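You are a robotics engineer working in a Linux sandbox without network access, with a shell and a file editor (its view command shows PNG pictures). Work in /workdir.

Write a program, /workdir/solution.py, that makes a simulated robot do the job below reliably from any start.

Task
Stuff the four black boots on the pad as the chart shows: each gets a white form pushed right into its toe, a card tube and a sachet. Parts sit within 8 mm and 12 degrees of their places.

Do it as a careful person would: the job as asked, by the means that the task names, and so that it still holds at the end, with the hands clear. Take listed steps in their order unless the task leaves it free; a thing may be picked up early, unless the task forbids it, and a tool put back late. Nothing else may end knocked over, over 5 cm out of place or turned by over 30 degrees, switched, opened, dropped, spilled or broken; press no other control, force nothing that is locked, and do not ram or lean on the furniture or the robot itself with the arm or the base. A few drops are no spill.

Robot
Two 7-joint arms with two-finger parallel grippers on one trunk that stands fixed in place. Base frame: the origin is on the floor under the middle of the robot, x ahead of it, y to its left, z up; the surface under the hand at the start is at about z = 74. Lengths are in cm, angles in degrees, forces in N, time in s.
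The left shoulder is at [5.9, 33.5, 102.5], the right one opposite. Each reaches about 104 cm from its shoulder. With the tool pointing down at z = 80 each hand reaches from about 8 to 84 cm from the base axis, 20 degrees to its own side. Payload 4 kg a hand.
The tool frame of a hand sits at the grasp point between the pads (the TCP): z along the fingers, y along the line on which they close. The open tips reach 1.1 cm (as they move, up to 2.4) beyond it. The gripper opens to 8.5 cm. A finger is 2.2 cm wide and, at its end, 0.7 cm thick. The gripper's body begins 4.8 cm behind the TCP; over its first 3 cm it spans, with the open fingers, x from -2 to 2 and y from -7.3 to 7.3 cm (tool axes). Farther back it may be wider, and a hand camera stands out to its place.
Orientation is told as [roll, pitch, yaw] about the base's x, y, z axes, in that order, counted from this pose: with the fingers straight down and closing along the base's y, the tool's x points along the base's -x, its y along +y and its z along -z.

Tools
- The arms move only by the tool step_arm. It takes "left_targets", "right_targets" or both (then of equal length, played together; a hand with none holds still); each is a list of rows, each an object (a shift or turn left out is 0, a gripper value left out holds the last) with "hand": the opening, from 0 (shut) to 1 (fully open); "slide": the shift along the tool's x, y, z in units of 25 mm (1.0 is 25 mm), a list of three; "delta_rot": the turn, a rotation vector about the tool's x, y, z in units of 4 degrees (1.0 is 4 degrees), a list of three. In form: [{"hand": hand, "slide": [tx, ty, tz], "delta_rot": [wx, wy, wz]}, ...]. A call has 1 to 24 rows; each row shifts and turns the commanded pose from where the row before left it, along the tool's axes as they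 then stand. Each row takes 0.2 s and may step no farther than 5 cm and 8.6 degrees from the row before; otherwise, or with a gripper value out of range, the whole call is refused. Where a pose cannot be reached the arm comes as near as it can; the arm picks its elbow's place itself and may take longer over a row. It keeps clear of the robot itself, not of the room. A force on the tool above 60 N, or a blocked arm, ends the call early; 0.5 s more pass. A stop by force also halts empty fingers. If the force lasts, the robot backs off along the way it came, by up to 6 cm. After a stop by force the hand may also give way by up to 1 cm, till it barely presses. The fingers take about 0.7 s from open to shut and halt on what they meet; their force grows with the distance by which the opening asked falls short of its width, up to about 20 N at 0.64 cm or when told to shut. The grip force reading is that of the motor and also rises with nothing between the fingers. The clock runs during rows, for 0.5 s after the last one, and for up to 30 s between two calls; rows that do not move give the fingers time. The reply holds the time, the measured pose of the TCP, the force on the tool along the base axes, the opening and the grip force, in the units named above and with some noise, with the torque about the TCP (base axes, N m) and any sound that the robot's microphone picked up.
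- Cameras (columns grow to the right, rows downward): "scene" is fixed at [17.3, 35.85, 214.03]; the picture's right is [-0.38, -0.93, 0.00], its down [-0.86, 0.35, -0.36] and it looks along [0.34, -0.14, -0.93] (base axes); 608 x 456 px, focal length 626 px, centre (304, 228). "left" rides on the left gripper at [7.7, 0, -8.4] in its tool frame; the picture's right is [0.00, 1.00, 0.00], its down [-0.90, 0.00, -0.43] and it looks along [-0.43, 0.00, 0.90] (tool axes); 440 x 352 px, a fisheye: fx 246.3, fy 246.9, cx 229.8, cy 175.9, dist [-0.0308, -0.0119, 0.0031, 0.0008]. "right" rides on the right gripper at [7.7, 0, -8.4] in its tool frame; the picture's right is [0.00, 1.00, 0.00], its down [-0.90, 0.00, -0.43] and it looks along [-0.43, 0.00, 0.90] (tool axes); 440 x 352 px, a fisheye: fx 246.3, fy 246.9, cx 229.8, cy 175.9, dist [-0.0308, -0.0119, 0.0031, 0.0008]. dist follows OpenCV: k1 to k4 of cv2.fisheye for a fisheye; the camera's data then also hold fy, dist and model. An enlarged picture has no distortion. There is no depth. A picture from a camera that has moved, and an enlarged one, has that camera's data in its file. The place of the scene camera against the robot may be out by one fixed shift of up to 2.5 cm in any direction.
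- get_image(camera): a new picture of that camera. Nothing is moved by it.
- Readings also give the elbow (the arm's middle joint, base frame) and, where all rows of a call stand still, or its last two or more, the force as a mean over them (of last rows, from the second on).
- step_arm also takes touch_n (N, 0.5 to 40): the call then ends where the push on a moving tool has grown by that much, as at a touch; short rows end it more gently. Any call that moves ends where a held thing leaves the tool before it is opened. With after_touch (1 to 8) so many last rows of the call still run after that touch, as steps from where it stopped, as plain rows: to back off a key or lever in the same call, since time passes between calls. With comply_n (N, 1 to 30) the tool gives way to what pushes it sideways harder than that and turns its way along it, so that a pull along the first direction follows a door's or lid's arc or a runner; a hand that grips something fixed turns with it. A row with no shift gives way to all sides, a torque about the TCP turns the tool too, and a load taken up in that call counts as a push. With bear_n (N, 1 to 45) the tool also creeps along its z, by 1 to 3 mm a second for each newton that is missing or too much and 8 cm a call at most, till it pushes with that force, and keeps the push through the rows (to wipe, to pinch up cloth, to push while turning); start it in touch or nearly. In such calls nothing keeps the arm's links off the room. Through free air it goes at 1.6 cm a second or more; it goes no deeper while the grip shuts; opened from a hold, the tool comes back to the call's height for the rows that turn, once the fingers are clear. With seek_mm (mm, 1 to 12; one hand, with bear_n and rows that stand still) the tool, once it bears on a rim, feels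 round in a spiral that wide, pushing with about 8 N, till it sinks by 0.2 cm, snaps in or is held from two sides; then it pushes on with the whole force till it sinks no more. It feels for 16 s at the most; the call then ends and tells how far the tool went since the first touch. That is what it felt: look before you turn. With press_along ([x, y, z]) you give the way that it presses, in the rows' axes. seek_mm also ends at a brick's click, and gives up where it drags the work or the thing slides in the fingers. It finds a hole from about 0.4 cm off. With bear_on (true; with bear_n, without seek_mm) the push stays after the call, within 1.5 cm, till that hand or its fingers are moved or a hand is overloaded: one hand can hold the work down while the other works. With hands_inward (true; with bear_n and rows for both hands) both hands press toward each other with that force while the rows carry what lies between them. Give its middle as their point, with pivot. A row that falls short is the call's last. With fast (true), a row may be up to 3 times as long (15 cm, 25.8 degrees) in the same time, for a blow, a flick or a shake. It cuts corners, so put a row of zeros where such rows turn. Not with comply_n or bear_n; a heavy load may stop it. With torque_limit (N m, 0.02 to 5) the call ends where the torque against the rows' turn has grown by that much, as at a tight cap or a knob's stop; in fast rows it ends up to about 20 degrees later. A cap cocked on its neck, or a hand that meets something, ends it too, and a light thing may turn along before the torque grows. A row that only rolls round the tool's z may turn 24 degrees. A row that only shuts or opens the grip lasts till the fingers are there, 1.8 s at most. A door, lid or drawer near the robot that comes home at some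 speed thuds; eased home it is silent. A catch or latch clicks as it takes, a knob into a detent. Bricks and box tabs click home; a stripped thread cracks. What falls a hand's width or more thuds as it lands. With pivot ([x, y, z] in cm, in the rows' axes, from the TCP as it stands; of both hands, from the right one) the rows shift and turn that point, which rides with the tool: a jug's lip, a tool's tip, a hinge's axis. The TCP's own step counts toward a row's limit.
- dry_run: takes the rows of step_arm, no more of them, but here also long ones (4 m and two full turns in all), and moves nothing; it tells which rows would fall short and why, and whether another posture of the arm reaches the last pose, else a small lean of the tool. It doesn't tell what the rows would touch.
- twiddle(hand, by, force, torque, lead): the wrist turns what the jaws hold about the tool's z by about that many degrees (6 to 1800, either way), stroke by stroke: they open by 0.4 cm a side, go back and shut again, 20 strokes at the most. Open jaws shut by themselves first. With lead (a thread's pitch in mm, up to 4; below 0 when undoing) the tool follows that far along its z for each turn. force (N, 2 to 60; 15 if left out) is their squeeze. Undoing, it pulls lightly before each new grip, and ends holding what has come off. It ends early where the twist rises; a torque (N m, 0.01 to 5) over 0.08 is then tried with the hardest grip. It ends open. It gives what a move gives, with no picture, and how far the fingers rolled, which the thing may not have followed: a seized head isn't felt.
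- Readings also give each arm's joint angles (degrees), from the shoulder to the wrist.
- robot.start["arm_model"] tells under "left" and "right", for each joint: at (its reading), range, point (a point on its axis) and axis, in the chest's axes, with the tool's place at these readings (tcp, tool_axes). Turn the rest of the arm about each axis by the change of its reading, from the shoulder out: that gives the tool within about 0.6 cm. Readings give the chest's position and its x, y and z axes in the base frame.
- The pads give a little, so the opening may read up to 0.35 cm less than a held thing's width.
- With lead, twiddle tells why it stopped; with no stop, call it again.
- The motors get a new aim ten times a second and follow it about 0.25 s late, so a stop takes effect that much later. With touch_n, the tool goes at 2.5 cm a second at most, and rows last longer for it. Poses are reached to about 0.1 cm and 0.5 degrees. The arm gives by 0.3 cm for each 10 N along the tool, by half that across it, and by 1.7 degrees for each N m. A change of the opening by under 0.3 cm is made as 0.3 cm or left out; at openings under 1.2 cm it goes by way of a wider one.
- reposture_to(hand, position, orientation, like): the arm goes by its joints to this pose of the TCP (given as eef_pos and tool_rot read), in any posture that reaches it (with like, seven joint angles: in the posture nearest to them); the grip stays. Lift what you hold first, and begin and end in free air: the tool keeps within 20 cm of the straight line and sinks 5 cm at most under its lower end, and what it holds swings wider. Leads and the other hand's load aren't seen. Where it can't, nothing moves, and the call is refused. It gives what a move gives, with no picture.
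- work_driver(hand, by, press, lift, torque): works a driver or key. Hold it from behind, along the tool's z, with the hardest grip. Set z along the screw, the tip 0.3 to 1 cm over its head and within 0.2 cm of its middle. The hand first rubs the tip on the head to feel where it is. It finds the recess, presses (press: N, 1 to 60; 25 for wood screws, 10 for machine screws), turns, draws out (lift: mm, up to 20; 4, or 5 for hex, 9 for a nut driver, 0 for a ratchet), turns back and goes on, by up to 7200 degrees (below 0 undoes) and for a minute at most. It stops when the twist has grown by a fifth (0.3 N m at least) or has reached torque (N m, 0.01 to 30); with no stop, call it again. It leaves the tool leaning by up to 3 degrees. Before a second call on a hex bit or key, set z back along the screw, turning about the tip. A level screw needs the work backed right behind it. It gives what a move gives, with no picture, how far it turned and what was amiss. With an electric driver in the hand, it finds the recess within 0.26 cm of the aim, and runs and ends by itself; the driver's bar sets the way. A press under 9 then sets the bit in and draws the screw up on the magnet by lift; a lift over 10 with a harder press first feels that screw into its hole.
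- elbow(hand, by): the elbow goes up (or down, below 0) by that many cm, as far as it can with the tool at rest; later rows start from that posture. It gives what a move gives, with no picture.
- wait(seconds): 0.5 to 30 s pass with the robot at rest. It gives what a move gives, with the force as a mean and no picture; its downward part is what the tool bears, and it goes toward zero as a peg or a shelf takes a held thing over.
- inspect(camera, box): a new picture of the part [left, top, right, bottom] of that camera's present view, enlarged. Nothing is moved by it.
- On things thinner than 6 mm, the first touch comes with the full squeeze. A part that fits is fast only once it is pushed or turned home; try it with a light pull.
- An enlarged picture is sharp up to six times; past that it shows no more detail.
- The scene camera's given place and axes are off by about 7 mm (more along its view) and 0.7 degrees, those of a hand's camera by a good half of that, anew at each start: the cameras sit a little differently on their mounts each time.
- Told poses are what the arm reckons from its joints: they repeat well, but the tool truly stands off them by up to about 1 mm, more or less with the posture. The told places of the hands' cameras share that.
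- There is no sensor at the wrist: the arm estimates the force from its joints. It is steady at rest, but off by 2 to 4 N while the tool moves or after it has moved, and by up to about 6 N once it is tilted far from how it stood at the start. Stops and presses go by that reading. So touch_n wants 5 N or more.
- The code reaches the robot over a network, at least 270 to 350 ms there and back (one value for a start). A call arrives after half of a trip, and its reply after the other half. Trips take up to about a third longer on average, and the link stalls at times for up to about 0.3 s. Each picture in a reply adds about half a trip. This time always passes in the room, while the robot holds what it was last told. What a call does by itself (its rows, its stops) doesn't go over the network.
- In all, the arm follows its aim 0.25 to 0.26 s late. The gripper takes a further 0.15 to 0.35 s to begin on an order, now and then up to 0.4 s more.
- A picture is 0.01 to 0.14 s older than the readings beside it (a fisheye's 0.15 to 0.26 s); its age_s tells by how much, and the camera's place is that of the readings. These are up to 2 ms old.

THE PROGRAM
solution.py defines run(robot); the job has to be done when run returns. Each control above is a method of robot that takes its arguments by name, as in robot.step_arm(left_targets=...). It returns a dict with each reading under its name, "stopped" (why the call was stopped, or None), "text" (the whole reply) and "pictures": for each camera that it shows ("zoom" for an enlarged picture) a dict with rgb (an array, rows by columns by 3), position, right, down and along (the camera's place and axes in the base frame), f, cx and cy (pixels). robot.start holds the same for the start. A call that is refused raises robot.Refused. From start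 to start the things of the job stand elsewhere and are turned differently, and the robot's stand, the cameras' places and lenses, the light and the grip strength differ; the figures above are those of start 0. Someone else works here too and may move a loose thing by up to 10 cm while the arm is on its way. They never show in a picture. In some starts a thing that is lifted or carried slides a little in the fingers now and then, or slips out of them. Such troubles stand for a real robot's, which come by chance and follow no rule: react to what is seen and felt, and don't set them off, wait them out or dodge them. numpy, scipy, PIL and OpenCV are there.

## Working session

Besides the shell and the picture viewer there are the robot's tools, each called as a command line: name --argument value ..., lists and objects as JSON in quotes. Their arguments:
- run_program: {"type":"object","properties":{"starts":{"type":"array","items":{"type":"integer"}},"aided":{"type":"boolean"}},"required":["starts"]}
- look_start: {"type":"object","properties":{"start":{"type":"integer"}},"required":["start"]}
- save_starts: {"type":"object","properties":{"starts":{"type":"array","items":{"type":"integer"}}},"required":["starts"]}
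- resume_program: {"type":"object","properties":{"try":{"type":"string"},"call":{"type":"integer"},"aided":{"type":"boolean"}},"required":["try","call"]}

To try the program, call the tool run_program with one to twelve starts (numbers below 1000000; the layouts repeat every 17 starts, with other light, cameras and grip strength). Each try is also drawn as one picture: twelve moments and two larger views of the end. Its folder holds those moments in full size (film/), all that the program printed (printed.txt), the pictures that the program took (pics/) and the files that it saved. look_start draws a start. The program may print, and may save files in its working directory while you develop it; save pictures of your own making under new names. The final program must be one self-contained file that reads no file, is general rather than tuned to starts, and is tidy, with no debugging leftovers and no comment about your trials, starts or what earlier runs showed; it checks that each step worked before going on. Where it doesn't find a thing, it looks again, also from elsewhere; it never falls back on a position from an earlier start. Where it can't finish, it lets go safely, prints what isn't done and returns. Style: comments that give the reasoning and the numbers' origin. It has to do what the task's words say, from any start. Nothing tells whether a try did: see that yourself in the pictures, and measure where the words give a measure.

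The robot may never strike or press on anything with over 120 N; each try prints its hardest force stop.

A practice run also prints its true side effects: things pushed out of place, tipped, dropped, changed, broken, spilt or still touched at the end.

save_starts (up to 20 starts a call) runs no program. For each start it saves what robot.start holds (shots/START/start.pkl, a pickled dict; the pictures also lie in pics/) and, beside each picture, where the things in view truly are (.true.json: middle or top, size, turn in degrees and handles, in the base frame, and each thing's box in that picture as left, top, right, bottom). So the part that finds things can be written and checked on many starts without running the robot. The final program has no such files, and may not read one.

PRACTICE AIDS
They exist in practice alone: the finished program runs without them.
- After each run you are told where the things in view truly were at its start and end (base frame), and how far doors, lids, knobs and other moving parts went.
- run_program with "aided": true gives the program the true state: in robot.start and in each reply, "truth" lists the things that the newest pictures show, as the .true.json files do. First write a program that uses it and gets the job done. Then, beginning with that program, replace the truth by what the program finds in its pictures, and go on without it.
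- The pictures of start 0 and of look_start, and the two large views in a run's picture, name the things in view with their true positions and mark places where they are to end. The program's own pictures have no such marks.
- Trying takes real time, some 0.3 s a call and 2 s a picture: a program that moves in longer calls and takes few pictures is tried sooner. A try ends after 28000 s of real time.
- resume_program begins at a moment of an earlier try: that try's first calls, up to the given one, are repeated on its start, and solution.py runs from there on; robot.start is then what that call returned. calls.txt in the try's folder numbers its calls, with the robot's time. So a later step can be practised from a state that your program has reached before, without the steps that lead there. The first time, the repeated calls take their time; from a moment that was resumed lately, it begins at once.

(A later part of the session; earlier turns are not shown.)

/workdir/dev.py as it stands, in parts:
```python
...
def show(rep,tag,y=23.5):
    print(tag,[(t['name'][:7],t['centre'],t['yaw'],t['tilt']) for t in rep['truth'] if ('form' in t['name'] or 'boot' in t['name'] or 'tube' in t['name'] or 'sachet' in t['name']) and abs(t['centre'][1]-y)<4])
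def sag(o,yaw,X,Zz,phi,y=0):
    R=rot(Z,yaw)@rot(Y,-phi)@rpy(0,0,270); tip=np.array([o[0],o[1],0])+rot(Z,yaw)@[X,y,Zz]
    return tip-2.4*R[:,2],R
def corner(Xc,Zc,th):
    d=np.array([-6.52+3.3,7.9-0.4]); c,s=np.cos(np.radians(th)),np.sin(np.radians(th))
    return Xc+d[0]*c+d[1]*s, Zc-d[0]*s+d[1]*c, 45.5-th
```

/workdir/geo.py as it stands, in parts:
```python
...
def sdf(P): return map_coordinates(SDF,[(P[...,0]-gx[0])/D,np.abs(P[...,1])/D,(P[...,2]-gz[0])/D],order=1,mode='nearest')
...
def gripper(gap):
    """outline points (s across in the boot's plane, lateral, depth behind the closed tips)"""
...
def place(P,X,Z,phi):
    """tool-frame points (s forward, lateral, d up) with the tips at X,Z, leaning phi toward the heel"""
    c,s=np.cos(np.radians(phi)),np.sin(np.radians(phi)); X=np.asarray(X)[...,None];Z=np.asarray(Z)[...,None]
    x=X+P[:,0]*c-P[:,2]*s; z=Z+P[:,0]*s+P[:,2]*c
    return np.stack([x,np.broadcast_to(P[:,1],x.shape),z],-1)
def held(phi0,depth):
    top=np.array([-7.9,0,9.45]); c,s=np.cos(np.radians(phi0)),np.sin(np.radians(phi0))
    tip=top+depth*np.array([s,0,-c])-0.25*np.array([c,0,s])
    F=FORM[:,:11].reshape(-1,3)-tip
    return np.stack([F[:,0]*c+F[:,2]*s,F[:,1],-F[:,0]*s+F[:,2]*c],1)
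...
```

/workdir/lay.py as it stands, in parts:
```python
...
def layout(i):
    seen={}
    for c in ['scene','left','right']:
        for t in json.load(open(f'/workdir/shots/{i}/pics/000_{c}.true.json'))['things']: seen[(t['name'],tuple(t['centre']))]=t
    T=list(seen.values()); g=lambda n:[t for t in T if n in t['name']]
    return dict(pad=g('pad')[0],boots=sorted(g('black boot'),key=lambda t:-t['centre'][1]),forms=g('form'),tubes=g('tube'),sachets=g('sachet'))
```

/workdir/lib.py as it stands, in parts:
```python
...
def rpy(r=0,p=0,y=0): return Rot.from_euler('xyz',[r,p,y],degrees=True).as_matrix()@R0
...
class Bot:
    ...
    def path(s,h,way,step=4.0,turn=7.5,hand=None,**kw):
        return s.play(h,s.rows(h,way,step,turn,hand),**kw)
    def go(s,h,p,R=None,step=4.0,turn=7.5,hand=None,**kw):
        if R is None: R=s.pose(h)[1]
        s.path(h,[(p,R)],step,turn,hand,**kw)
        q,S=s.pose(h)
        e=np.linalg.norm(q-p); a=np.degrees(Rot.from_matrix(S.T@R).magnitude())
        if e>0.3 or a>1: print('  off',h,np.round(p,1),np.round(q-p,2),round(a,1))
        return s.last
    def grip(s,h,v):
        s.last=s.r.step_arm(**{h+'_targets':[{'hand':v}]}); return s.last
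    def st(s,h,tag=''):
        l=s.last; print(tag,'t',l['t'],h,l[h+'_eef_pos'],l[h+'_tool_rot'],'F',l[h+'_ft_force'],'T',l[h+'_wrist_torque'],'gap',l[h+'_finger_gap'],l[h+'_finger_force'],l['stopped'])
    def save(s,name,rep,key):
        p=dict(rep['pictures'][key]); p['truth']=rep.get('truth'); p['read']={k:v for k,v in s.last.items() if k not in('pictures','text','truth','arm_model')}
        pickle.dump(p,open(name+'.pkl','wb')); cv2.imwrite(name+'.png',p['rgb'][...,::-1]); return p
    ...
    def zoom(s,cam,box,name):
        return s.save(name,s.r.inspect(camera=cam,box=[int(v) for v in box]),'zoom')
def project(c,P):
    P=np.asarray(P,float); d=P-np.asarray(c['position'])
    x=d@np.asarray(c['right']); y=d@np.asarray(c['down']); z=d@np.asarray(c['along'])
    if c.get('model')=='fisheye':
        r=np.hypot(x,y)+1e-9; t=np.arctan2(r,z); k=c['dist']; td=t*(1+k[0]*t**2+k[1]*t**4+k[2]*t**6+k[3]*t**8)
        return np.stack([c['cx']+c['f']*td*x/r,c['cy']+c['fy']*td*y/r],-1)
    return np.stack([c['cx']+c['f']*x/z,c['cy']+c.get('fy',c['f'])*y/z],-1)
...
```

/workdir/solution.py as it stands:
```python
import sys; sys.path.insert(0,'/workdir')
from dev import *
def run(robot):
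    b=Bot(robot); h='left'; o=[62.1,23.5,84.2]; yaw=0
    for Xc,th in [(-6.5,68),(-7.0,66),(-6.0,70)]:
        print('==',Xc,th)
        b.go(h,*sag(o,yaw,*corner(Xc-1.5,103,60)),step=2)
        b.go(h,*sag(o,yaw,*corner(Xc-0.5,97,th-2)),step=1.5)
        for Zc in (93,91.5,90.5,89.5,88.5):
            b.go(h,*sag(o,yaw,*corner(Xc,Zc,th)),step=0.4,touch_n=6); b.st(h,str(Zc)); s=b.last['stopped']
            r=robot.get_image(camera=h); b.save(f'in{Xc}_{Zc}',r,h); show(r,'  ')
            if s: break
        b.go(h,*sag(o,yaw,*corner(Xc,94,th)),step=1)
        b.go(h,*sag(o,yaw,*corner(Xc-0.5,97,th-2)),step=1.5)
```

```bash
cd /workdir; cat geo.py; cat reach.py; cat lay.py; cat ba.py
```

```text
import numpy as np,cv2
from scipy.ndimage import distance_transform_edt as edt, map_coordinates
from scipy.interpolate import PchipInterpolator as PI
HEEL=np.array([(-12.9,76),(-12.9,77.85),(-13.2,80),(-12.9,82),(-12.45,85),(-12.3,87),(-12.45,88.5),(-12.85,91.35)])
FRONT=np.array([(12.7,76),(12.7,78),(12.3,79.5),(11.1,80.2),(9.1,80.7),(7.1,81.2),(5.1,81.7),(3.1,82.7),(2.1,83.4),(1.1,84.4),(0.1,85.7),(-0.6,87.3),(-0.9,89),(-0.9,91.35)])
SOLE=np.array([(-14,77.85),(-7.5,77.8),(-5,77.5),(-2,76.95),(1.5,76.4),(5,76.4),(9,76.65),(13,77.05)])
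D=0.1; gx=np.arange(-26,16,D); gy=np.arange(0,8,D); gz=np.arange(74,110,D)
def build():
    X,Y,Z=np.meshgrid(gx,gy,gz,indexing='ij',sparse=True)
    a=np.interp(Z,HEEL[:,1],HEEL[:,0]); b=np.interp(Z,FRONT[:,1],FRONT[:,0])
    w=np.interp(Z,[76,79,82,85,88,91.35],[4.4,4.3,3.8,3.55,3.5,3.6])
    n=np.interp(Z,[78,86],[2.6,2.0])
    def ins(m): return (np.abs((X-(a+b)/2)/((b-a)/2+m))**n+(Y/(w+m))**n)<1
    inner=ins(0)&(Z>np.interp(X,SOLE[:,0],SOLE[:,1]))
    solid=(Z<91.35)&~inner
    solid|=(Z>90)&(Z<94.1)&(Y<0.7)&(np.abs(X-(-13.0-(Z-91.35)*0.08))<0.2)
    s=(edt(~solid)-edt(solid)); return ((s-0.5*np.sign(s))*D).astype(np.float32)
try: SDF=np.load('sdf.npy')
except Exception: SDF=build(); np.save('sdf.npy',SDF)
def sdf(P): return map_coordinates(SDF,[(P[...,0]-gx[0])/D,np.abs(P[...,1])/D,(P[...,2]-gz[0])/D],order=1,mode='nearest')
# form: table attitude, origin under the truth centre
RX=[-7.9,-6.75,-5.75,-4.75,-3.75,-1.75,0.25,2.25,4.25,5.25,6.25,7.05,7.55,7.9]
RH=[9.45,8.2,7.3,6.6,6.05,5.2,4.55,4.15,3.7,3.45,2.95,2.35,1.55,0.8]
def form(nx=26,nt=21):
    h=PI(RX,RH); w=PI([-8,-5,-2.8,1,5,6.5,7.4,7.9],[3.7,3.48,3.42,3.15,2.9,2.7,2.3,1.6])
    cx=PI([0,0.5,1.2,3,5.5,7.5,9.5],[-2.7,-3.6,-4.35,-5.45,-6.55,-7.35,-7.9])
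    t=np.linspace(0,np.pi,nt)[None,:]; s=np.sin(np.linspace(0,np.pi/2,nx))[:,None]
    def sec(x):
        n=np.interp(x,[-7,7],[2.15,2.4]); b=np.interp(x,[-2.8,7.9],[0,0.4])
        return w(x)*np.sign(np.cos(t))*np.abs(np.cos(t))**(2/n),b+(h(x)-b)*np.abs(np.sin(t))**(2/n)
    x0=np.full((1,nt),-5.)
    for _ in range(25): x0=0.5*x0+0.5*cx(sec(x0)[1])
    x=x0+(7.9-x0)*s; y,z=sec(x); return np.stack([x,y,z],-1)
FORM=form()
def gripper(gap):
    """outline points (s across in the boot's plane, lateral, depth behind the closed tips)"""
    g=gap/2; pts=[]
    prof=[(0,0.65,1.1),(0.6,0.65,1.1),(0.7,1.1,0.75),(1.1,1.3,0.75),(3.7,1.3,1.1),(4.5,1.9,1.35),(4.6,2.9,0.8),(4.9,3.25,0.8),(8.5,6.2,1.4),(9.0,6.35,1.4),(9.4,6.1,1.4),(10.9,4.25,1.2),(12.5,3.8,1),(18,3.8,1)]
    for (d0,s0,l0),(d1,s1,l1) in zip(prof,prof[1:]):
        for k in np.linspace(0,1,max(2,int(np.hypot(d1-d0,s1-s0)/0.3))):
            d=d0+k*(d1-d0); s=s0+k*(s1-s0)+g*np.interp(d,[5,9,10],[1,0.25,0]); l=l0+k*(l1-l0)
            for sg in(-1,1): pts+=[(sg*s,l,d),(sg*s,0,d)]
    for d in np.arange(4,11,.5): pts+=[(sg*(1.7+(g if d<6 else 0)),1.95,d) for sg in (-1,1)]
    return np.array(pts)
def place(P,X,Z,phi):
    """tool-frame points (s forward, lateral, d up) with the tips at X,Z, leaning phi toward the heel"""
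    c,s=np.cos(np.radians(phi)),np.sin(np.radians(phi)); X=np.asarray(X)[...,None];Z=np.asarray(Z)[...,None]
    x=X+P[:,0]*c-P[:,2]*s; z=Z+P[:,0]*s+P[:,2]*c
    return np.stack([x,np.broadcast_to(P[:,1],x.shape),z],-1)
def held(phi0,depth):
    top=np.array([-7.9,0,9.45]); c,s=np.cos(np.radians(phi0)),np.sin(np.radians(phi0))
    tip=top+depth*np.array([s,0,-c])-0.25*np.array([c,0,s])
    F=FORM[:,:11].reshape(-1,3)-tip
    return np.stack([F[:,0]*c+F[:,2]*s,F[:,1],-F[:,0]*s+F[:,2]*c],1)
def draw(poses,F,G,name):
    ims=[]
    for X,Z,phi in poses:
        S=14; im=np.full((34*S,40*S,3),255,np.uint8); f=lambda p:np.round(np.stack([(p[...,0]+25)*S,(108-p[...,-1])*S],-1)).astype(np.int32)
        for c in (HEEL,FRONT,SOLE,np.array([(-13,91),(-13.2,94.1)])): cv2.polylines(im,[f(c)],False,(0,0,0),2)
        for P,col in((F,(255,0,0)),(G,(0,140,0))):
            if P is None: continue
            Q=place(P,X,Z,phi); d=sdf(Q)
            for q,e in zip(f(Q),d): cv2.circle(im,tuple(int(v) for v in q),1,col if e>0.1 else (0,0,255),-1)
            cv2.putText(im,f'{d.min():.2f}',(400,40 if P is F else 60),0,.6,col)
        cv2.putText(im,f'{X:.1f} {Z:.1f} {phi:.0f}',(400,20),0,.6,(0,0,0)); ims.append(im)
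    while len(ims)%3: ims.append(np.zeros_like(im))
    cv2.imwrite(name,np.vstack([np.hstack(ims[i:i+3]) for i in range(0,len(ims),3)]))
from lib import *
from lay import layout
Z=[0,0,1];Y=[0,1,0]
def margin(W,t,sh=np.array([6,33,102.5])):
    v=W-sh; d=np.linalg.norm(v); a,b=42.1,31.45
    if d>a+b: return d,999
    be=np.degrees(np.arccos(np.clip((d*d+b*b-a*a)/(2*d*b),-1,1))); ang=np.degrees(np.arccos(v@t/d))
    return d,abs(ang-be)
def tdir(roll,lam):
    a=np.array([.707,0,-.707]); b=np.array([.707,0,.707]); y=np.array([0,1,0.])
    r,l=np.radians([roll,lam]); return np.cos(l)*a-np.sin(l)*(np.cos(r)*y-np.sin(r)*b)
for roll,lam in [(0,0),(15,25),(20,30),(10,30),(10,40),(20,40),(-15,-25),(-20,-30)]:
    t=tdir(roll,lam); print('roll,lam',roll,lam,t.round(2))
    pk=[];ins=[]
    for i in range(17):
        Lo=layout(i)
        for f in Lo['forms']:
            R=rot(Z,f['yaw']); tip=np.r_[f['centre'][:2],74]+R@[-6.7,0.6*np.sign(lam),7.8]
            pk.append(margin(tip-33.4*R@t,R@t)[0])
        for bt in Lo['boots']:
            m=[]
            for Xc,Zc,th in [(-8,101,55),(-7.3,96,61),(-6.9,93,65),(-6.8,91,65)]:
                R=rot(Z,bt['yaw'])@rot(Y,th); tip=np.r_[bt['centre'][:2],0]+rot(Z,bt['yaw'])@[Xc,0,Zc]+R@[-3.4,0.6*np.sign(lam),7.4]
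                m.append(margin(tip-33.4*R@t,R@t))
            ins.append(np.max(m,0))
    pk=np.array(pk); ins=np.array(ins).reshape(17,4,2)
    print('  pick d: ',np.sort(pk)[:12].round(0),pk.max().round(0))
    print('  insert worst d per boot',ins[...,0].max(0).round(1),'j6',ins[...,1].max(0).round(0),'n bad',((ins[...,0]>72.5)|(ins[...,1]>114)).sum(0))
import json,numpy as np
def layout(i):
    seen={}
    for c in ['scene','left','right']:
        for t in json.load(open(f'/workdir/shots/{i}/pics/000_{c}.true.json'))['things']: seen[(t['name'],tuple(t['centre']))]=t
    T=list(seen.values()); g=lambda n:[t for t in T if n in t['name']]
    return dict(pad=g('pad')[0],boots=sorted(g('black boot'),key=lambda t:-t['centre'][1]),forms=g('form'),tubes=g('tube'),sachets=g('sachet'))
from lib import *
from grid import L
from scipy.optimize import least_squares
import glob,itertools
def corrected(c,x):
    """x: shift (cm) and rotvec (deg) in the camera's own axes"""
    A=np.stack([c['right'],c['down'],c['along']],1); A=Rot.from_matrix(A).as_matrix()
    B=A@Rot.from_rotvec(np.radians(x[3:])).as_matrix()
    d=dict(c); d.update(position=c['position']+A@x[:3],right=B[:,0],down=B[:,1],along=B[:,2]); return d
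def feats(c):
    g=cv2.cvtColor(c['rgb'],cv2.COLOR_RGB2GRAY); g=cv2.resize(g,None,fx=2,fy=2,interpolation=cv2.INTER_CUBIC)
    k,d=cv2.SIFT_create(contrastThreshold=0.02,enable_precise_upscale=True).detectAndCompute(g,None)
    return (np.array([p.pt for p in k])+.5)/2-.5,d
def calibrate(cs,verbose=True):
    F=[feats(c) for c in cs]; M=[]
    for i,j in itertools.combinations(range(len(cs)),2):
        base=cs[j]['position']-cs[i]['position']
        if np.linalg.norm(base)<3: continue
        m=[a for a,b in cv2.BFMatcher().knnMatch(F[i][1],F[j][1],k=2) if a.distance<0.7*b.distance]
        if len(m)<5: continue
        A=F[i][0][[a.queryIdx for a in m]];B=F[j][0][[a.trainIdx for a in m]]
        keep=np.linalg.norm(A-B,axis=1)>3
        M.append((i,j,A[keep],B[keep]))
    def res(x,M):
        C=[corrected(c,x) for c in cs]; out=[]
        for i,j,A,B in M:
            a,b=ray(C[i],A),ray(C[j],B); t=C[j]['position']-C[i]['position']
            na,nb=np.cross(t,a),np.cross(t,b)
            out.append(246*(na*b).sum(1)/np.sqrt((na**2).sum(1)+(nb**2).sum(1)))
        return out
    x=np.zeros(6)
    for thr in (6,2,1):
        r=res(x,M); M2=[(i,j,A[abs(e)<thr],B[abs(e)<thr]) for (i,j,A,B),e in zip(M,r)]
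        s=least_squares(lambda x:np.r_[np.concatenate(res(x,M2)),x/0.4],x,loss='soft_l1',f_scale=0.3); x=s.x
        if verbose: print(thr,len(s.fun),x.round(3),np.median(abs(s.fun)).round(3),np.sqrt(np.diag(np.linalg.inv(s.jac.T@s.jac))).round(3)*0.3)
    return x
if __name__=='__main__':
    fs=[f[:-4] for f in glob.glob('runs/00[345]_start0/*.pkl')]
    cs=[L(f) for f in fs]
    cs=[c for c,f in zip(cs,fs) if c.get('model')=='fisheye' and '/g_' not in f]
    print(len(cs)); calibrate(cs)
    calibrate(cs[::2]);calibrate(cs[1::2])
```

```bash
cd /workdir; cat mont.py grid.py formfit.py formfit3.py; ls runs runs/*; python -c "
from lay import *
import pprint
pprint.pprint(layout(0),width=200)"
```

```text
import sys,cv2,numpy as np,os
# usage: mont.py out cols scale gamma files...
out,cols,sc,g=sys.argv[1],int(sys.argv[2]),float(sys.argv[3]),float(sys.argv[4])
ims=[]
for f in sys.argv[5:]:
    im=cv2.imread(f)
    im=(255*(im/255.)**g).astype(np.uint8)
    im=cv2.resize(im,None,fx=sc,fy=sc,interpolation=cv2.INTER_CUBIC if sc>=1 else cv2.INTER_AREA)
    cv2.putText(im,os.path.basename(f)[:-4],(3,14),0,0.5,(0,255,255),1); ims.append(im)
H=max(i.shape[0] for i in ims);W=max(i.shape[1] for i in ims)
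rows=(len(ims)+cols-1)//cols
M=np.zeros((rows*H,cols*W,3),np.uint8)
for k,i in enumerate(ims): M[k//cols*H:k//cols*H+i.shape[0],k%cols*W:k%cols*W+i.shape[1]]=i
cv2.imwrite(out,M)
from lib import *
def gridview(c,o,ex,ey,ur,vr,S=40,gamma=0.65,lines=True):
    o,ex,ey=[np.array(a,float) for a in (o,ex,ey)]
    W=int((ur[1]-ur[0])*S);H=int((vr[1]-vr[0])*S); g=np.mgrid[0:H,0:W]
    u=ur[0]+g[1]/S; v=vr[1]-g[0]/S
    uv=project(c,o+u[...,None]*ex+v[...,None]*ey).astype(np.float32)
    im=cv2.remap(np.ascontiguousarray(c['rgb'][...,::-1]),uv[...,0],uv[...,1],cv2.INTER_CUBIC)
    im=(255*(im/255.)**gamma).astype(np.uint8)
    if lines:
        ov=im.copy()
        for i in range(int(np.ceil(ur[0])),int(ur[1])+1):
            x=int(round((i-ur[0])*S)); cv2.line(ov,(x,0),(x,H),(255,200,0),1); cv2.putText(im,str(i),(x+2,12),0,0.4,(0,0,255));cv2.putText(ov,str(i),(x+2,12),0,0.4,(0,0,255))
        for j in range(int(np.ceil(vr[0])),int(vr[1])+1):
            y=int(round((vr[1]-j)*S)); cv2.line(ov,(0,y),(W,y),(255,200,0),1); cv2.putText(im,str(j),(2,y-2),0,0.4,(0,0,255));cv2.putText(ov,str(j),(2,y-2),0,0.4,(0,0,255))
        im=cv2.addWeighted(im,0.55,ov,0.45,0)
    return im
def L(p): return pickle.load(open(p+'.pkl','rb'))
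if __name__=='__main__':
    d='runs/005_start0/'
    c=L(d+'g_closedz'); p=np.array(c['read']['left_eef_pos'])
    a=gridview(c,p+[0,-1,0],[1,0,0],[0,0,1],(-8,8),(-4,14),S=45)
    c=L(d+'g_sidez'); p=np.array(c['read']['left_eef_pos'])
    b=gridview(c,p+[0,-1,0],[1,0,0],[0,0,1],(-8,11),(-4,14),S=45)
    cv2.imwrite('v/a.png',np.hstack([a,b]))
    a=gridview(L(d+'b_top0z'),[62.1,23.5,91.35],[0,-1,0],[1,0,0],(-5,5),(-15,1),S=60)
    b=gridview(L(d+'b_top1z'),[62.1,34.7,91.35],[0,-1,0],[1,0,0],(-5,5),(-15,1),S=60)
    cv2.imwrite('v/b.png',np.hstack([a,b]))
from lib import *
from grid import L,gridview
from ba import corrected
from scipy.interpolate import PchipInterpolator as PI
X0=np.array([0.17,0.07,-0.14,-0.2,0.41,0.12])
def corr_zoom(c,x):
    # the enlarged picture's axes are turned against the camera's; apply the same rigid correction
    R=rpy(*c['read']['left_tool_rot']); Ct=np.array([[0,1,0],[-0.902,0,-0.4315],[-0.4315,0,0.902]]).T
    A=R@Rot.from_matrix(Ct).as_matrix(); W=Rot.from_rotvec(A@np.radians(x[3:])).as_matrix()
    d=dict(c); d.update(position=c['position']+A@x[:3],right=W@c['right'],down=W@c['down'],along=W@c['along']); return d
names=['runs/005_start0/f_topz','runs/005_start0/f_side0z','runs/005_start0/f_side1z','runs/004_start0/f_backz','runs/004_start0/f_back2z','runs/004_start0/f_topz']
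cams=[corr_zoom(L(n),X0) for n in names]
if __name__=='__main__':
    for c in cams: print(c['position'],c['along'],c['f'],c['cx'],c['cy'])
    ims=[cv2.resize(c['rgb'][...,::-1],None,fx=1.4,fy=1.4,interpolation=cv2.INTER_CUBIC) for c in cams]
    ex=rot([0,0,1],-5)@[1,0,0]; ey=np.cross([0,0,1],ex)
    a=gridview(cams[0],[50.6,61.2,74],ex,ey,(-11,10),(-5,5),S=50,gamma=1.3)
    b=gridview(cams[2],[50.6,61.2,74],ex,[0,0,1],(-11,10),(-3,11),S=50,gamma=1.0)
    cv2.imwrite('v/a.png',np.vstack([a,b]))
from formfit import *
from scipy.optimize import least_squares
from scipy.ndimage import map_coordinates, gaussian_filter
RX=np.array([-8.2,-7,-5.5,-4,-2,0,2.5,5,6.5,7.4,7.9]); RH=np.array([9.6,8.3,6.9,6.0,5.25,4.6,4.1,3.5,2.8,1.8,0.7])
WX=np.array([-8.2,-5,-2.8,1,5,6.5,7.4,7.9]); WW=np.array([3.2,3.4,3.4,3.15,2.85,2.75,2.4,1.6])
CZ=np.array([0,0.5,1.2,3,5.5,7.5,9.5]); CX=np.array([-2.9,-3.9,-4.7,-5.8,-6.9,-7.5,-8.0])
p0=np.r_[RH,WW,CX,2.6,2.8,0.0,0.4,7.9,50.6,61.3,-5]
def surface(p,nx=50,nt=41):
    h=PI(RX,p[:11]); w=PI(WX,p[11:19]); cx=PI(CZ,p[19:26]); n0,n1,b0,b1,tip=p[26:31]
    t=np.linspace(0,np.pi,nt)[None,:]; t=t-0.4*np.sin(2*t)*0.8; s=np.sin(np.linspace(0,np.pi/2,nx))[:,None]
    def sec(x):
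        n=np.interp(x,[-7,7],[n0,n1]); b=np.interp(x,[-2.9,7.9],[b0,b1])
        return w(x)*np.sign(np.cos(t))*np.abs(np.cos(t))**(2/n),b+(h(x)-b)*np.abs(np.sin(t))**(2/n)
    x0=np.full((1,nt),-5.)
    for _ in range(25): x0=0.5*x0+0.5*cx(sec(x0)[1])
    x=x0+(7.9-x0)*s; y,z=sec(x)
    x=x+(tip-7.9)*np.clip((x-3)/4.9,0,1)
    return np.stack([x,y,z],-1)
def world(p): return surface(p)@rot([0,0,1],p[33]).T+[p[31],p[32],74]
def contour(c,P,K=3):
    uv=project(c,P); m=np.zeros((440*K,440*K),np.uint8); U=(uv+.5)*K-.5
    q=np.stack([U[:-1,:-1],U[1:,:-1],U[1:,1:],U[:-1,1:]],2).reshape(-1,4,2)
    for a in np.round(q*16).astype(np.int32): cv2.fillConvexPoly(m,a,1,shift=4)
    d=cv2.distanceTransform(m,cv2.DIST_L2,5); g=gaussian_filter(m.astype(float),3); gy,gx=np.gradient(g)
    F=U.reshape(-1,2); on=np.where(map_coordinates(d,F[:,::-1].T,order=1)<1.6)[0]
    n=-np.stack([map_coordinates(gx,F[on,::-1].T,order=1),map_coordinates(gy,F[on,::-1].T,order=1)],1)
    ok=np.linalg.norm(n,axis=1)>0.08; on=on[ok]; n=n[ok]/np.linalg.norm(n[ok],axis=1,keepdims=True)
    _,u=np.unique(np.round(F[on]/14).astype(int),axis=0,return_index=True)
    return on[u],n[u]
p=p0.copy()
for rng in (9,6,4,3,2.5):
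    P=world(p); obs=[]
    for c in cams:
        idx,n=contour(c,P); uv=project(c,P.reshape(-1,3)[idx]); s=np.arange(-rng,rng+.01,.25)
        im=gaussian_filter(c['rgb'].astype(float),(0.8,0.8,0))
        Q=uv[:,None]+s[None,:,None]*n[:,None]
        val=lambda Q:np.stack([map_coordinates(im[...,k],[Q[...,1],Q[...,0]],order=1) for k in range(3)],-1)
        g=np.linalg.norm(val(Q+.7*n[:,None])-val(Q-.7*n[:,None]),axis=-1)
        j=g.argmax(1); ok=(j>0)&(j<len(s)-1)&(g.max(1)>5)
        obs.append((idx[ok],n[ok],(uv+s[j][:,None]*n)[ok]))
    def res(p):
        P=world(p).reshape(-1,3)
        return np.r_[np.concatenate([((project(c,P[i])-q)*n).sum(1) for c,(i,n,q) in zip(cams,obs)]),(p-p0)*3]
    s=least_squares(res,p,loss='soft_l1',f_scale=0.7,diff_step=1e-3,max_nfev=15); p=s.x; print(rng,len(s.fun),np.median(abs(s.fun)))
np.set_printoptions(suppress=True,linewidth=200)
print(p[:11].round(2),p[11:19].round(2),p[19:26].round(2),p[26:].round(2),sep='\n'); np.save('formp.npy',p)
P=world(p); ims=[]
for c in cams:
    im=cv2.resize(c['rgb'][...,::-1],None,fx=1.35,fy=1.35,interpolation=cv2.INTER_CUBIC); idx,n=contour(c,P)
    for q in np.r_[project(c,P.reshape(-1,3)[idx]),project(c,P[0])]: cv2.circle(im,tuple(int(round((v+.5)*1.35-.5)) for v in q),1,(0,0,255),-1)
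    ims.append(im)
cv2.imwrite('v/a.png',np.vstack([np.hstack(ims[:3]),np.hstack(ims[3:])]))
S=surface(p); np.save('formS.npy',S); print(S[0,:21].round(2)); print(S.reshape(-1,3).min(0),S.reshape(-1,3).max(0))
runs:
002_start14
003_start0
004_start0
005_start0
006_start0
007_start0

runs/002_start14:
pics

runs/003_start0:
boot_top.pkl
boot_top.png
boot_topz.pkl
boot_topz.png
calls.txt
chart.pkl
chart.png
chart2.pkl
chart2.png
chart2z.pkl
chart2z.png
chartz.pkl
chartz.png
film
film.png
form_back.pkl
form_back.png
form_backz.pkl
form_backz.png
forms.pkl
forms.png
pics
printed.txt
scene1.pkl
scene1.png
solution.py

runs/004_start0:
b_side.pkl
b_side.png
calls.txt
chart2.pkl
chart2.png
f_back.pkl
f_back.png
f_back2.pkl
f_back2.png
f_back2z.pkl
f_back2z.png
f_backz.pkl
f_backz.png
f_side.pkl
f_side.png
f_side2.pkl
f_side2.png
f_side2z.pkl
f_side2z.png
f_sidez.pkl
f_sidez.png
f_top.pkl
f_top.png
f_topz.pkl
f_topz.png
film
film.png
p1.pkl
p1.png
p2.pkl
p2.png
p3.pkl
p3.png
p4.pkl
p4.png
pics
printed.txt
solution.py

runs/005_start0:
b_back.pkl
b_back.png
b_back2.pkl
b_back2.png
b_back2z.pkl
b_back2z.png
b_backz.pkl
b_backz.png
b_top0.pkl
b_top0.png
b_top0z.pkl
b_top0z.png
b_top1.pkl
b_top1.png
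b_top1z.pkl
b_top1z.png
calls.txt
f_side0.pkl
f_side0.png
f_side0z.pkl
f_side0z.png
f_side1.pkl
f_side1.png
f_side1z.pkl
f_side1z.png
f_top.pkl
f_top.png
f_topz.pkl
f_topz.png
film
film.png
g_25.pkl
g_25.png
g_25z.pkl
g_25z.png
g_closed.pkl
g_closed.png
g_closedz.pkl
g_closedz.png
g_side.pkl
g_side.png
g_sidez.pkl
g_sidez.png
pics
printed.txt
solution.py

runs/006_start0:
after.pkl
after.png
afterz.pkl
afterz.png
at.pkl
at.png
calls.txt
film
film.png
grip.pkl
grip.png
in00.pkl
in00.png
in02.pkl
in02.png
in04.pkl
in04.png
in06.pkl
in06.png
in08.pkl
in08.png
in10.pkl
in10.png
lift.pkl
lift.png
over.pkl
over.png
pics
pre.pkl
pre.png
printed.txt
rel.pkl
rel.png
solution.py

runs/007_start0:
calls.txt
film
film.png
in-6.0_88.5.pkl
in-6.0_88.5.png
in-6.0_89.5.pkl
in-6.0_89.5.png
in-6.0_90.5.pkl
in-6.0_90.5.png
in-6.0_91.5.pkl
in-6.0_91.5.png
in-6.0_93.pkl
in-6.0_93.png
in-6.5_88.5.pkl
in-6.5_88.5.png
in-6.5_89.5.pkl
in-6.5_89.5.png
in-6.5_90.5.pkl
in-6.5_90.5.png
in-6.5_91.5.pkl
in-6.5_91.5.png
in-6.5_93.pkl
in-6.5_93.png
in-7.0_88.5.pkl
in-7.0_88.5.png
in-7.0_89.5.pkl
in-7.0_89.5.png
in-7.0_90.5.pkl
in-7.0_90.5.png
in-7.0_91.5.pkl
in-7.0_91.5.png
in-7.0_93.pkl
in-7.0_93.png
pics
printed.txt
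solution.py
{'boots': [{'box': [432, 125, 493, 231], 'centre': [62.1, 34.7, 84.2], 'foot_top_z': [74.4, 94.1], 'name': 'left black boot', 'size': [26.9, 10.3, 19.7], 'tilt': 0, 'yaw': 0.0},
           {'box': [401, 119, 493, 236], 'centre': [62.1, 23.5, 84.2], 'foot_top_z': [74.4, 94.1], 'name': 'right black boot', 'size': [26.9, 10.3, 19.7], 'tilt': 0, 'yaw': 0.0},
           {'box': [359, 114, 466, 243], 'centre': [62.1, 9.5, 84.2], 'foot_top_z': [74.4, 94.1], 'name': 'left black boot', 'size': [26.9, 10.3, 19.7], 'tilt': 0, 'yaw': 0.0},
           {'box': [311, 109, 422, 241], 'centre': [62.1, -1.7, 84.2], 'foot_top_z': [74.4, 94.1], 'name': 'right black boot', 'size': [26.9, 10.3, 19.7], 'tilt': 0, 'yaw': 0.0}],
 'forms': [{'box': [472, 114, 494, 150], 'centre': [50.1, 48.1, 78.9], 'foot_top_z': [73.4, 84.3], 'name': 'white shoe form', 'size': [15.5, 6.9, 10.0], 'tilt': 3, 'yaw': 3.0},
           {'box': [488, 137, 494, 154], 'centre': [50.6, 61.2, 78.9], 'foot_top_z': [73.4, 84.3], 'name': 'white shoe form', 'size': [15.5, 6.9, 10.0], 'tilt': 3, 'yaw': -5.0},
           {'box': [451, 208, 466, 224], 'centre': [69.2, 47.6, 78.9], 'foot_top_z': [73.4, 84.3], 'name': 'white shoe form', 'size': [15.5, 6.9, 10.0], 'tilt': 3, 'yaw': -1.0},
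           {'box': [454, 208, 489, 244], 'centre': [79.7, 59.1, 78.9], 'foot_top_z': [73.4, 84.3], 'name': 'white shoe form', 'size': [15.5, 6.9, 10.0], 'tilt': 3, 'yaw': 7.0}],
 'pad': {'box': [296, 94, 473, 242], 'centre': [62.2, 16.5, 74.2], 'foot_top_z': [74.0, 74.4], 'name': 'marked boot pad', 'size': [50.0, 31.0, 0.4], 'tilt': 0, 'yaw': -90.0},
 'sachets': [{'box': [259, 76, 290, 85], 'centre': [44.3, -16.7, 77.1], 'foot_top_z': [74.5, 79.7], 'name': 'silica gel sachet', 'size': [4.0, 0.8, 5.2], 'tilt': 0, 'yaw': -89.0},
             {'box': [212, 77, 240, 84], 'centre': [44.4, -23.9, 77.1], 'foot_top_z': [74.5, 79.7], 'name': 'silica gel sachet', 'size': [4.0, 0.8, 5.2], 'tilt': 0, 'yaw': -89.0},
             {'box': [260, 108, 290, 116], 'centre': [49.3, -16.6, 77.1], 'foot_top_z': [74.5, 79.7], 'name': 'silica gel sachet', 'size': [4.0, 0.8, 5.2], 'tilt': 0, 'yaw': -89.0}],
 'tubes': [{'box': [262, 157, 322, 242], 'centre': [60.7, -14.5, 82.0], 'foot_top_z': [74.0, 90.0], 'name': 'card tube', 'size': [5.6, 5.6, 16.0], 'tilt': 0, 'yaw': 77.0},
           {'box': [155, 203, 205, 288], 'centre': [70.3, -31.4, 82.0], 'foot_top_z': [74.0, 90.0], 'name': 'card tube', 'size': [5.6, 5.6, 16.0], 'tilt': 0, 'yaw': -39.0},
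           {'box': [258, 209, 310, 293], 'centre': [71.9, -14.5, 82.0], 'foot_top_z': [74.0, 90.0], 'name': 'card tube', 'size': [5.6, 5.6, 16.0], 'tilt': 0, 'yaw': 111.0},
           {'box': [246, 282, 283, 346], 'centre': [94.4, -15.7, 82.0], 'foot_top_z': [74.0, 90.0], 'name': 'card tube', 'size': [5.6, 5.6, 16.0], 'tilt': 0, 'yaw': 95.0}]}
```

View /workdir/start0/pics/000_scene.png

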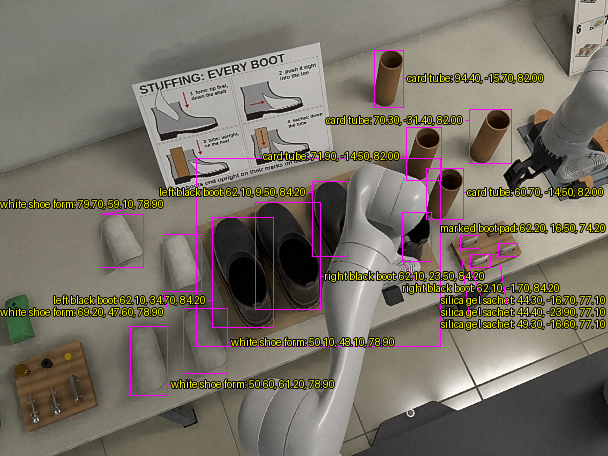

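```bash
cd /workdir; python mont.py v/a.png 3 1.2 1.0 runs/003_start0/chartz.png runs/003_start0/chart2z.png runs/005_start0/f_side1z.png runs/004_start0/f_backz.png runs/005_start0/g_sidez.png runs/005_start0/g_closedz.png; cat runs/006_start0/solution.py; cat runs/006_start0/calls.txt
```

```text
import sys; sys.path.insert(0,'/workdir')
from lib import *
Z=[0,0,1];Y=[0,1,0]
def things(rep,name): return [t for t in rep['truth'] if name in t['name']]
def show(rep,tag):
    print(tag,[(t['name'][:7],t['centre'],t['yaw'],t['tilt']) for t in rep['truth'] if ('form' in t['name'] and t['centre'][1]<42) or ('boot' in t['name'] and 20<t['centre'][1]<26)])
def sag(o,yaw,X,Zz,phi,y=0):
    R=rot(Z,yaw)@rot(Y,-phi)@rpy(0,0,270); tip=np.array([o[0],o[1],0])+rot(Z,yaw)@[X,y,Zz]
    return tip-2.4*R[:,2],R
def run(robot):
    b=Bot(robot); h='left'
    f=[t for t in things(robot.start,'form') if abs(t['centre'][0]-69.2)<1][0]
    bt=[t for t in things(robot.start,'black boot') if abs(t['centre'][1]-23.5)<1][0]
    b.path(h,[([50,30,112],rpy(0,0,100)),([55,45,110],rpy(0,0,200)),([55,48,105],rpy(0,0,270))],hand=0.35)
    ph=45; c=s=0.7071
    tip=np.array([-7.9,74+9.45])+2.2*np.array([s,-c])-0.25*np.array([c,s])
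    o,yaw=f['centre'],f['yaw']
    b.go(h,*sag(o,yaw,tip[0]-8*s,tip[1]+8*c,ph)); b.st(h); print(b.last['left_joint angles'])
    b.pic(h,'pre')
    b.go(h,*sag(o,yaw,tip[0],tip[1],ph),step=1.5); b.st(h)
    b.pic(h,'at')
    b.grip(h,0); b.st(h,'grip')
    r=robot.get_image(camera=h); b.save('grip',r,h); print([t for t in things(r,'form')])
    b.go(h,*sag(o,yaw,tip[0],tip[1]+15,ph),step=2); b.st(h)
    r=robot.get_image(camera=h); b.save('lift',r,h); print([t for t in things(r,'form')])
    b.go(h,*sag(o,yaw,tip[0],112,20),step=3)
    o,yaw=bt['centre'],bt['yaw']
    b.go(h,*sag(o,yaw,-9,110,-10),step=3); b.st(h); print(b.last['left_joint angles'])
    r=robot.get_image(camera=h); b.save('over',r,h); show(r,'over')
    way=[(-7.8,105,-10),(-6.1,102,-10),(-4.8,99.6,-10),(-4.0,98,-10),(-3.4,96,-9),(-3.1,94.2,-7),(-3.6,93,-2),(-4.4,91.9,6),(-5.0,90.7,13),(-5.2,90,17),(-4.8,89.4,20)]
    for i,w in enumerate(way):
        b.go(h,*sag(o,yaw,*w),step=0.7,turn=3); b.st(h,str(w))
        if i%2==0:
            r=robot.get_image(camera=h); b.save(f'in{i:02d}',r,h); show(r,'  ')
    b.grip(h,0.2); b.st(h,'open')
    r=robot.get_image(camera=h); b.save('rel',r,h); show(r,'rel')
    b.path(h,[sag(o,yaw,-6.5,91,15),sag(o,yaw,-7.5,96,5)],step=0.7,turn=3)
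    b.go(h,np.array(o)+[-9,-7.7,103-o[2]],rpy(0,0,270),hand=1.0)
    r=robot.get_image(camera=h); c=b.save('after',r,h); show(r,'after')
    u,v=project(c,[o[0]-7,o[1],89]); b.zoom(h,[u-85,max(0,v-70),u+85,v+70],'afterz')
1 5.5 s step_arm
2 9.2 s step_arm
3 12.2 s step_arm
4 12.6 s get_image
5 14.8 s step_arm
6 15.5 s get_image
7 17.3 s step_arm
8 17.7 s get_image
9 21.1 s step_arm
10 21.5 s get_image
11 24.0 s step_arm
12 27.5 s step_arm
13 27.9 s get_image
14 30.6 s step_arm
15 31.0 s get_image
16 33.3 s step_arm
17 34.9 s step_arm
18 35.3 s get_image
19 37.0 s step_arm
20 38.8 s step_arm
21 39.2 s get_image
22 40.9 s step_arm
23 42.6 s step_arm
24 43.0 s get_image
25 45.7 s step_arm
26 47.2 s step_arm
27 47.6 s get_image
28 49.2 s step_arm
29 50.5 s step_arm
30 51.0 s get_image
31 58.2 s step_arm
32 58.5 s get_image
33 60.8 s step_arm
34 62.7 s step_arm
35 63.1 s get_image
36 63.7 s inspect
```

View /workdir/v/a.png

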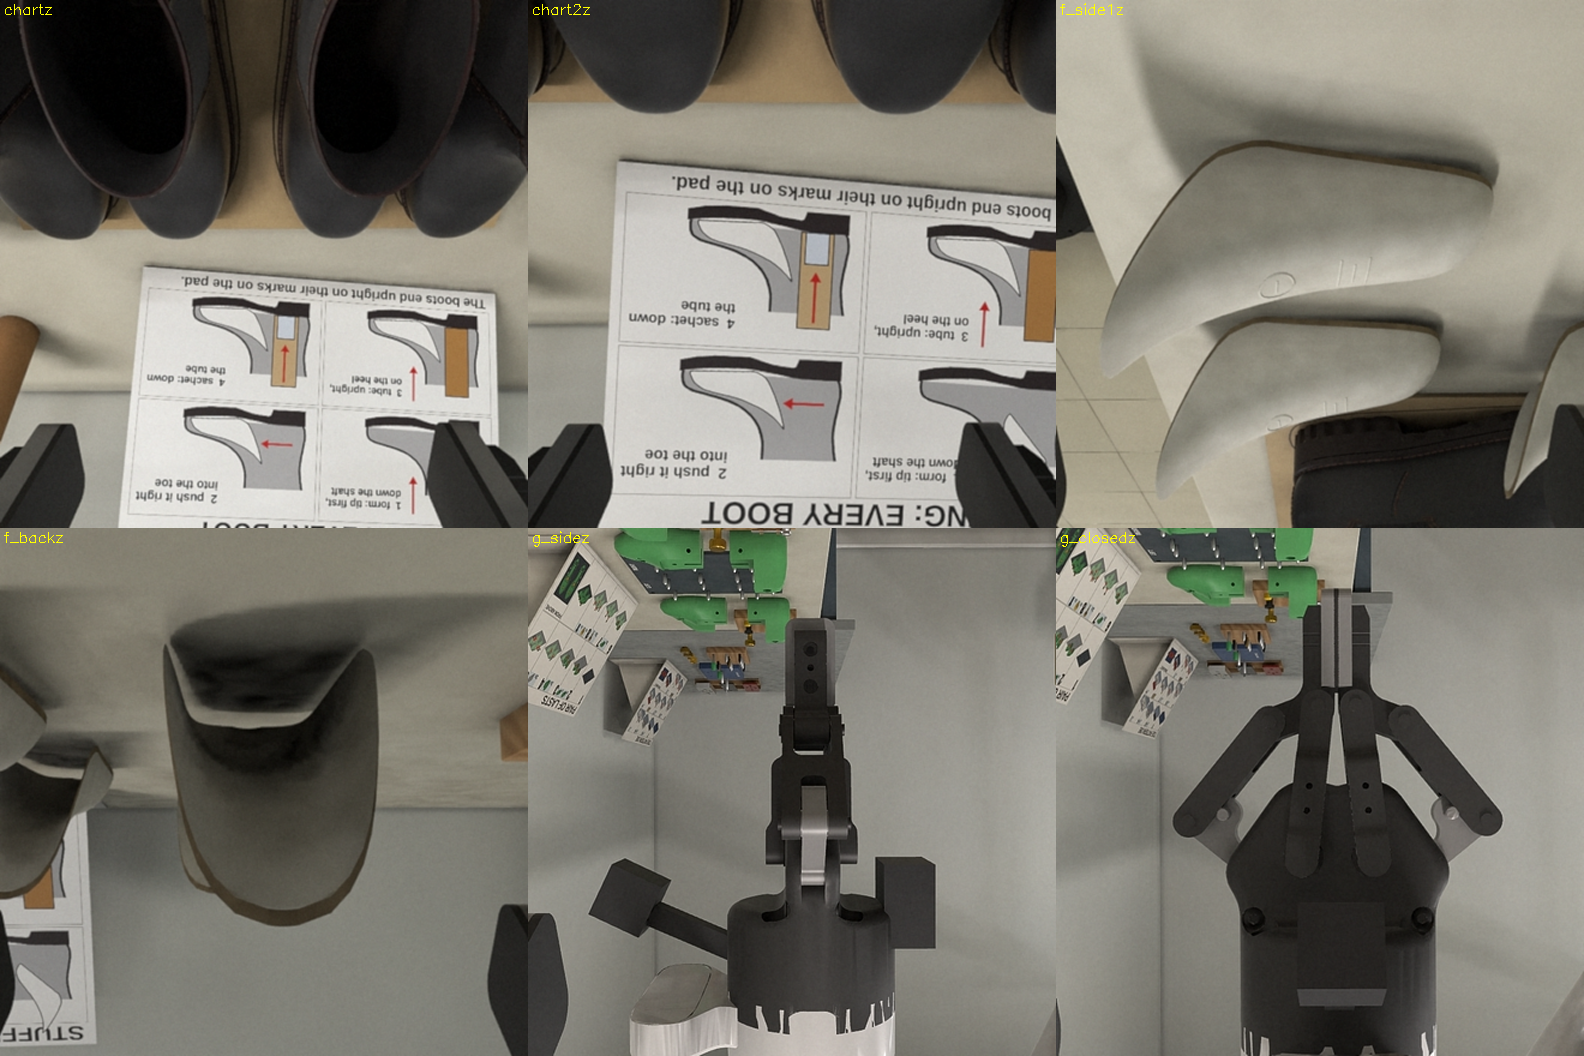

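```bash
cd /workdir; cat > plan2.py <<'E'
from geo import *
from dev import corner
F=held(45.5,2.2); G=gripper(0.3); G2=gripper(1.5)
for th in (67,62,56,50,44,38,32,26,20,14):
    out=[]
    Xs,Zs=np.meshgrid(np.arange(-10,-1,0.2),np.arange(77,91,0.2),indexing='ij')
    X,Z,phi=corner(Xs,Zs,th)
    Q=place(F,X,Z,phi)
    Q2=Q.copy(); Q2[...,1]*=0.88
    df=sdf(Q2).min(-1); dg=sdf(place(G,X,Z,phi)).min(-1)
    print('th',th,'phi',phi)
    for j in range(Zs.shape[1]):
        ok=(df[:,j]>0.1)&(dg[:,j]>0.1)
        if ok.any() and j%2==0 and len(out)<5: out.append(f'z{Zs[0,j]:.1f}: {Xs[ok,j].min():.1f}..{Xs[ok,j].max():.1f}')
    print('   ',out)
E
python plan2.py
```

```text
th 67 phi -21.5
    ['z87.4: -7.2..-6.4', 'z87.8: -9.0..-6.4', 'z88.2: -9.0..-6.4', 'z88.6: -9.0..-6.4', 'z89.0: -9.2..-6.4']
th 62 phi -16.5
    ['z87.0: -8.0..-6.2', 'z87.4: -9.0..-6.2', 'z87.8: -9.2..-6.2', 'z88.2: -9.2..-6.4', 'z88.6: -9.2..-6.4']
th 56 phi -10.5
    ['z86.2: -8.0..-6.0', 'z86.6: -9.2..-6.0', 'z87.0: -9.2..-6.2', 'z87.4: -9.2..-6.2', 'z87.8: -9.2..-6.4']
th 50 phi -4.5
    ['z85.4: -8.2..-5.8', 'z85.8: -9.2..-5.8', 'z86.2: -9.2..-6.0', 'z86.6: -9.2..-6.2', 'z87.0: -9.2..-6.4']
th 44 phi 1.5
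    ['z84.2: -7.0..-5.2', 'z84.6: -8.8..-5.4', 'z85.0: -8.8..-5.6', 'z85.4: -8.8..-6.0', 'z85.8: -9.0..-6.2']
th 38 phi 7.5
    ['z83.4: -8.0..-4.8', 'z83.8: -8.8..-5.2', 'z84.2: -8.8..-5.4', 'z84.6: -8.8..-5.8', 'z85.0: -8.8..-6.2']
th 32 phi 13.5
    ['z82.6: -9.0..-4.4', 'z83.0: -8.8..-5.0', 'z83.4: -8.8..-5.4', 'z83.8: -8.6..-5.8', 'z84.2: -8.6..-6.2']
th 26 phi 19.5
    ['z81.4: -6.8..-3.6', 'z81.8: -7.4..-4.2', 'z82.2: -7.8..-4.8', 'z82.6: -8.6..-5.2', 'z83.0: -8.6..-5.8']
th 20 phi 25.5
    ['z82.6: -6.4..-6.4', 'z83.0: -7.2..-7.0', 'z83.4: -8.2..-7.4', 'z83.8: -8.2..-7.8', 'z84.2: -8.2..-8.2']
th 14 phi 31.5
    []
```

```bash
cd /workdir; cat > solution.py <<'E'
import sys; sys.path.insert(0,'/workdir')
from dev import *
def run(robot):
    b=Bot(robot); h='left'; o=[62.1,23.5,84.2]; yaw=0
    def look(n):
        r=robot.get_image(camera=h); c=b.save(n,r,h); show(r,'  '); return c
    b.go(h,*sag(o,yaw,*corner(-8,103,60)),step=2)
    b.go(h,*sag(o,yaw,*corner(-7.2,97,65)),step=1.5)
    b.go(h,*sag(o,yaw,*corner(-6.8,93,67)),step=1)
    for i,w in enumerate([(-6.8,88.6,67),(-6.9,86.8,56),(-6.7,85.0,44),(-6.3,83.0,32),(-5.6,82.0,26)]):
        b.go(h,*sag(o,yaw,*corner(*w)),step=0.5,turn=3); b.st(h,str(w)); look(f'in{i}')
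    b.grip(h,0.16); b.st(h,'open'); look('rel')
    X,Zz,phi=corner(-5.6,82,26); print(X,Zz,phi)
    b.path(h,[sag(o,yaw,X-1.5,Zz+3,phi-4),sag(o,yaw,X-2,Zz+8,5)],step=0.7,turn=3); look('out')
    b.go(h,np.array(o)+[-7,-7.7,103-o[2]],rpy(0,0,270),hand=1.0)
    c=look('after')
    u,v=project(c,[o[0]-7,o[1],89]); b.zoom(h,[u-85,max(0,v-70),u+85,v+70],'afterz')
E
```

```text
(no output)
```

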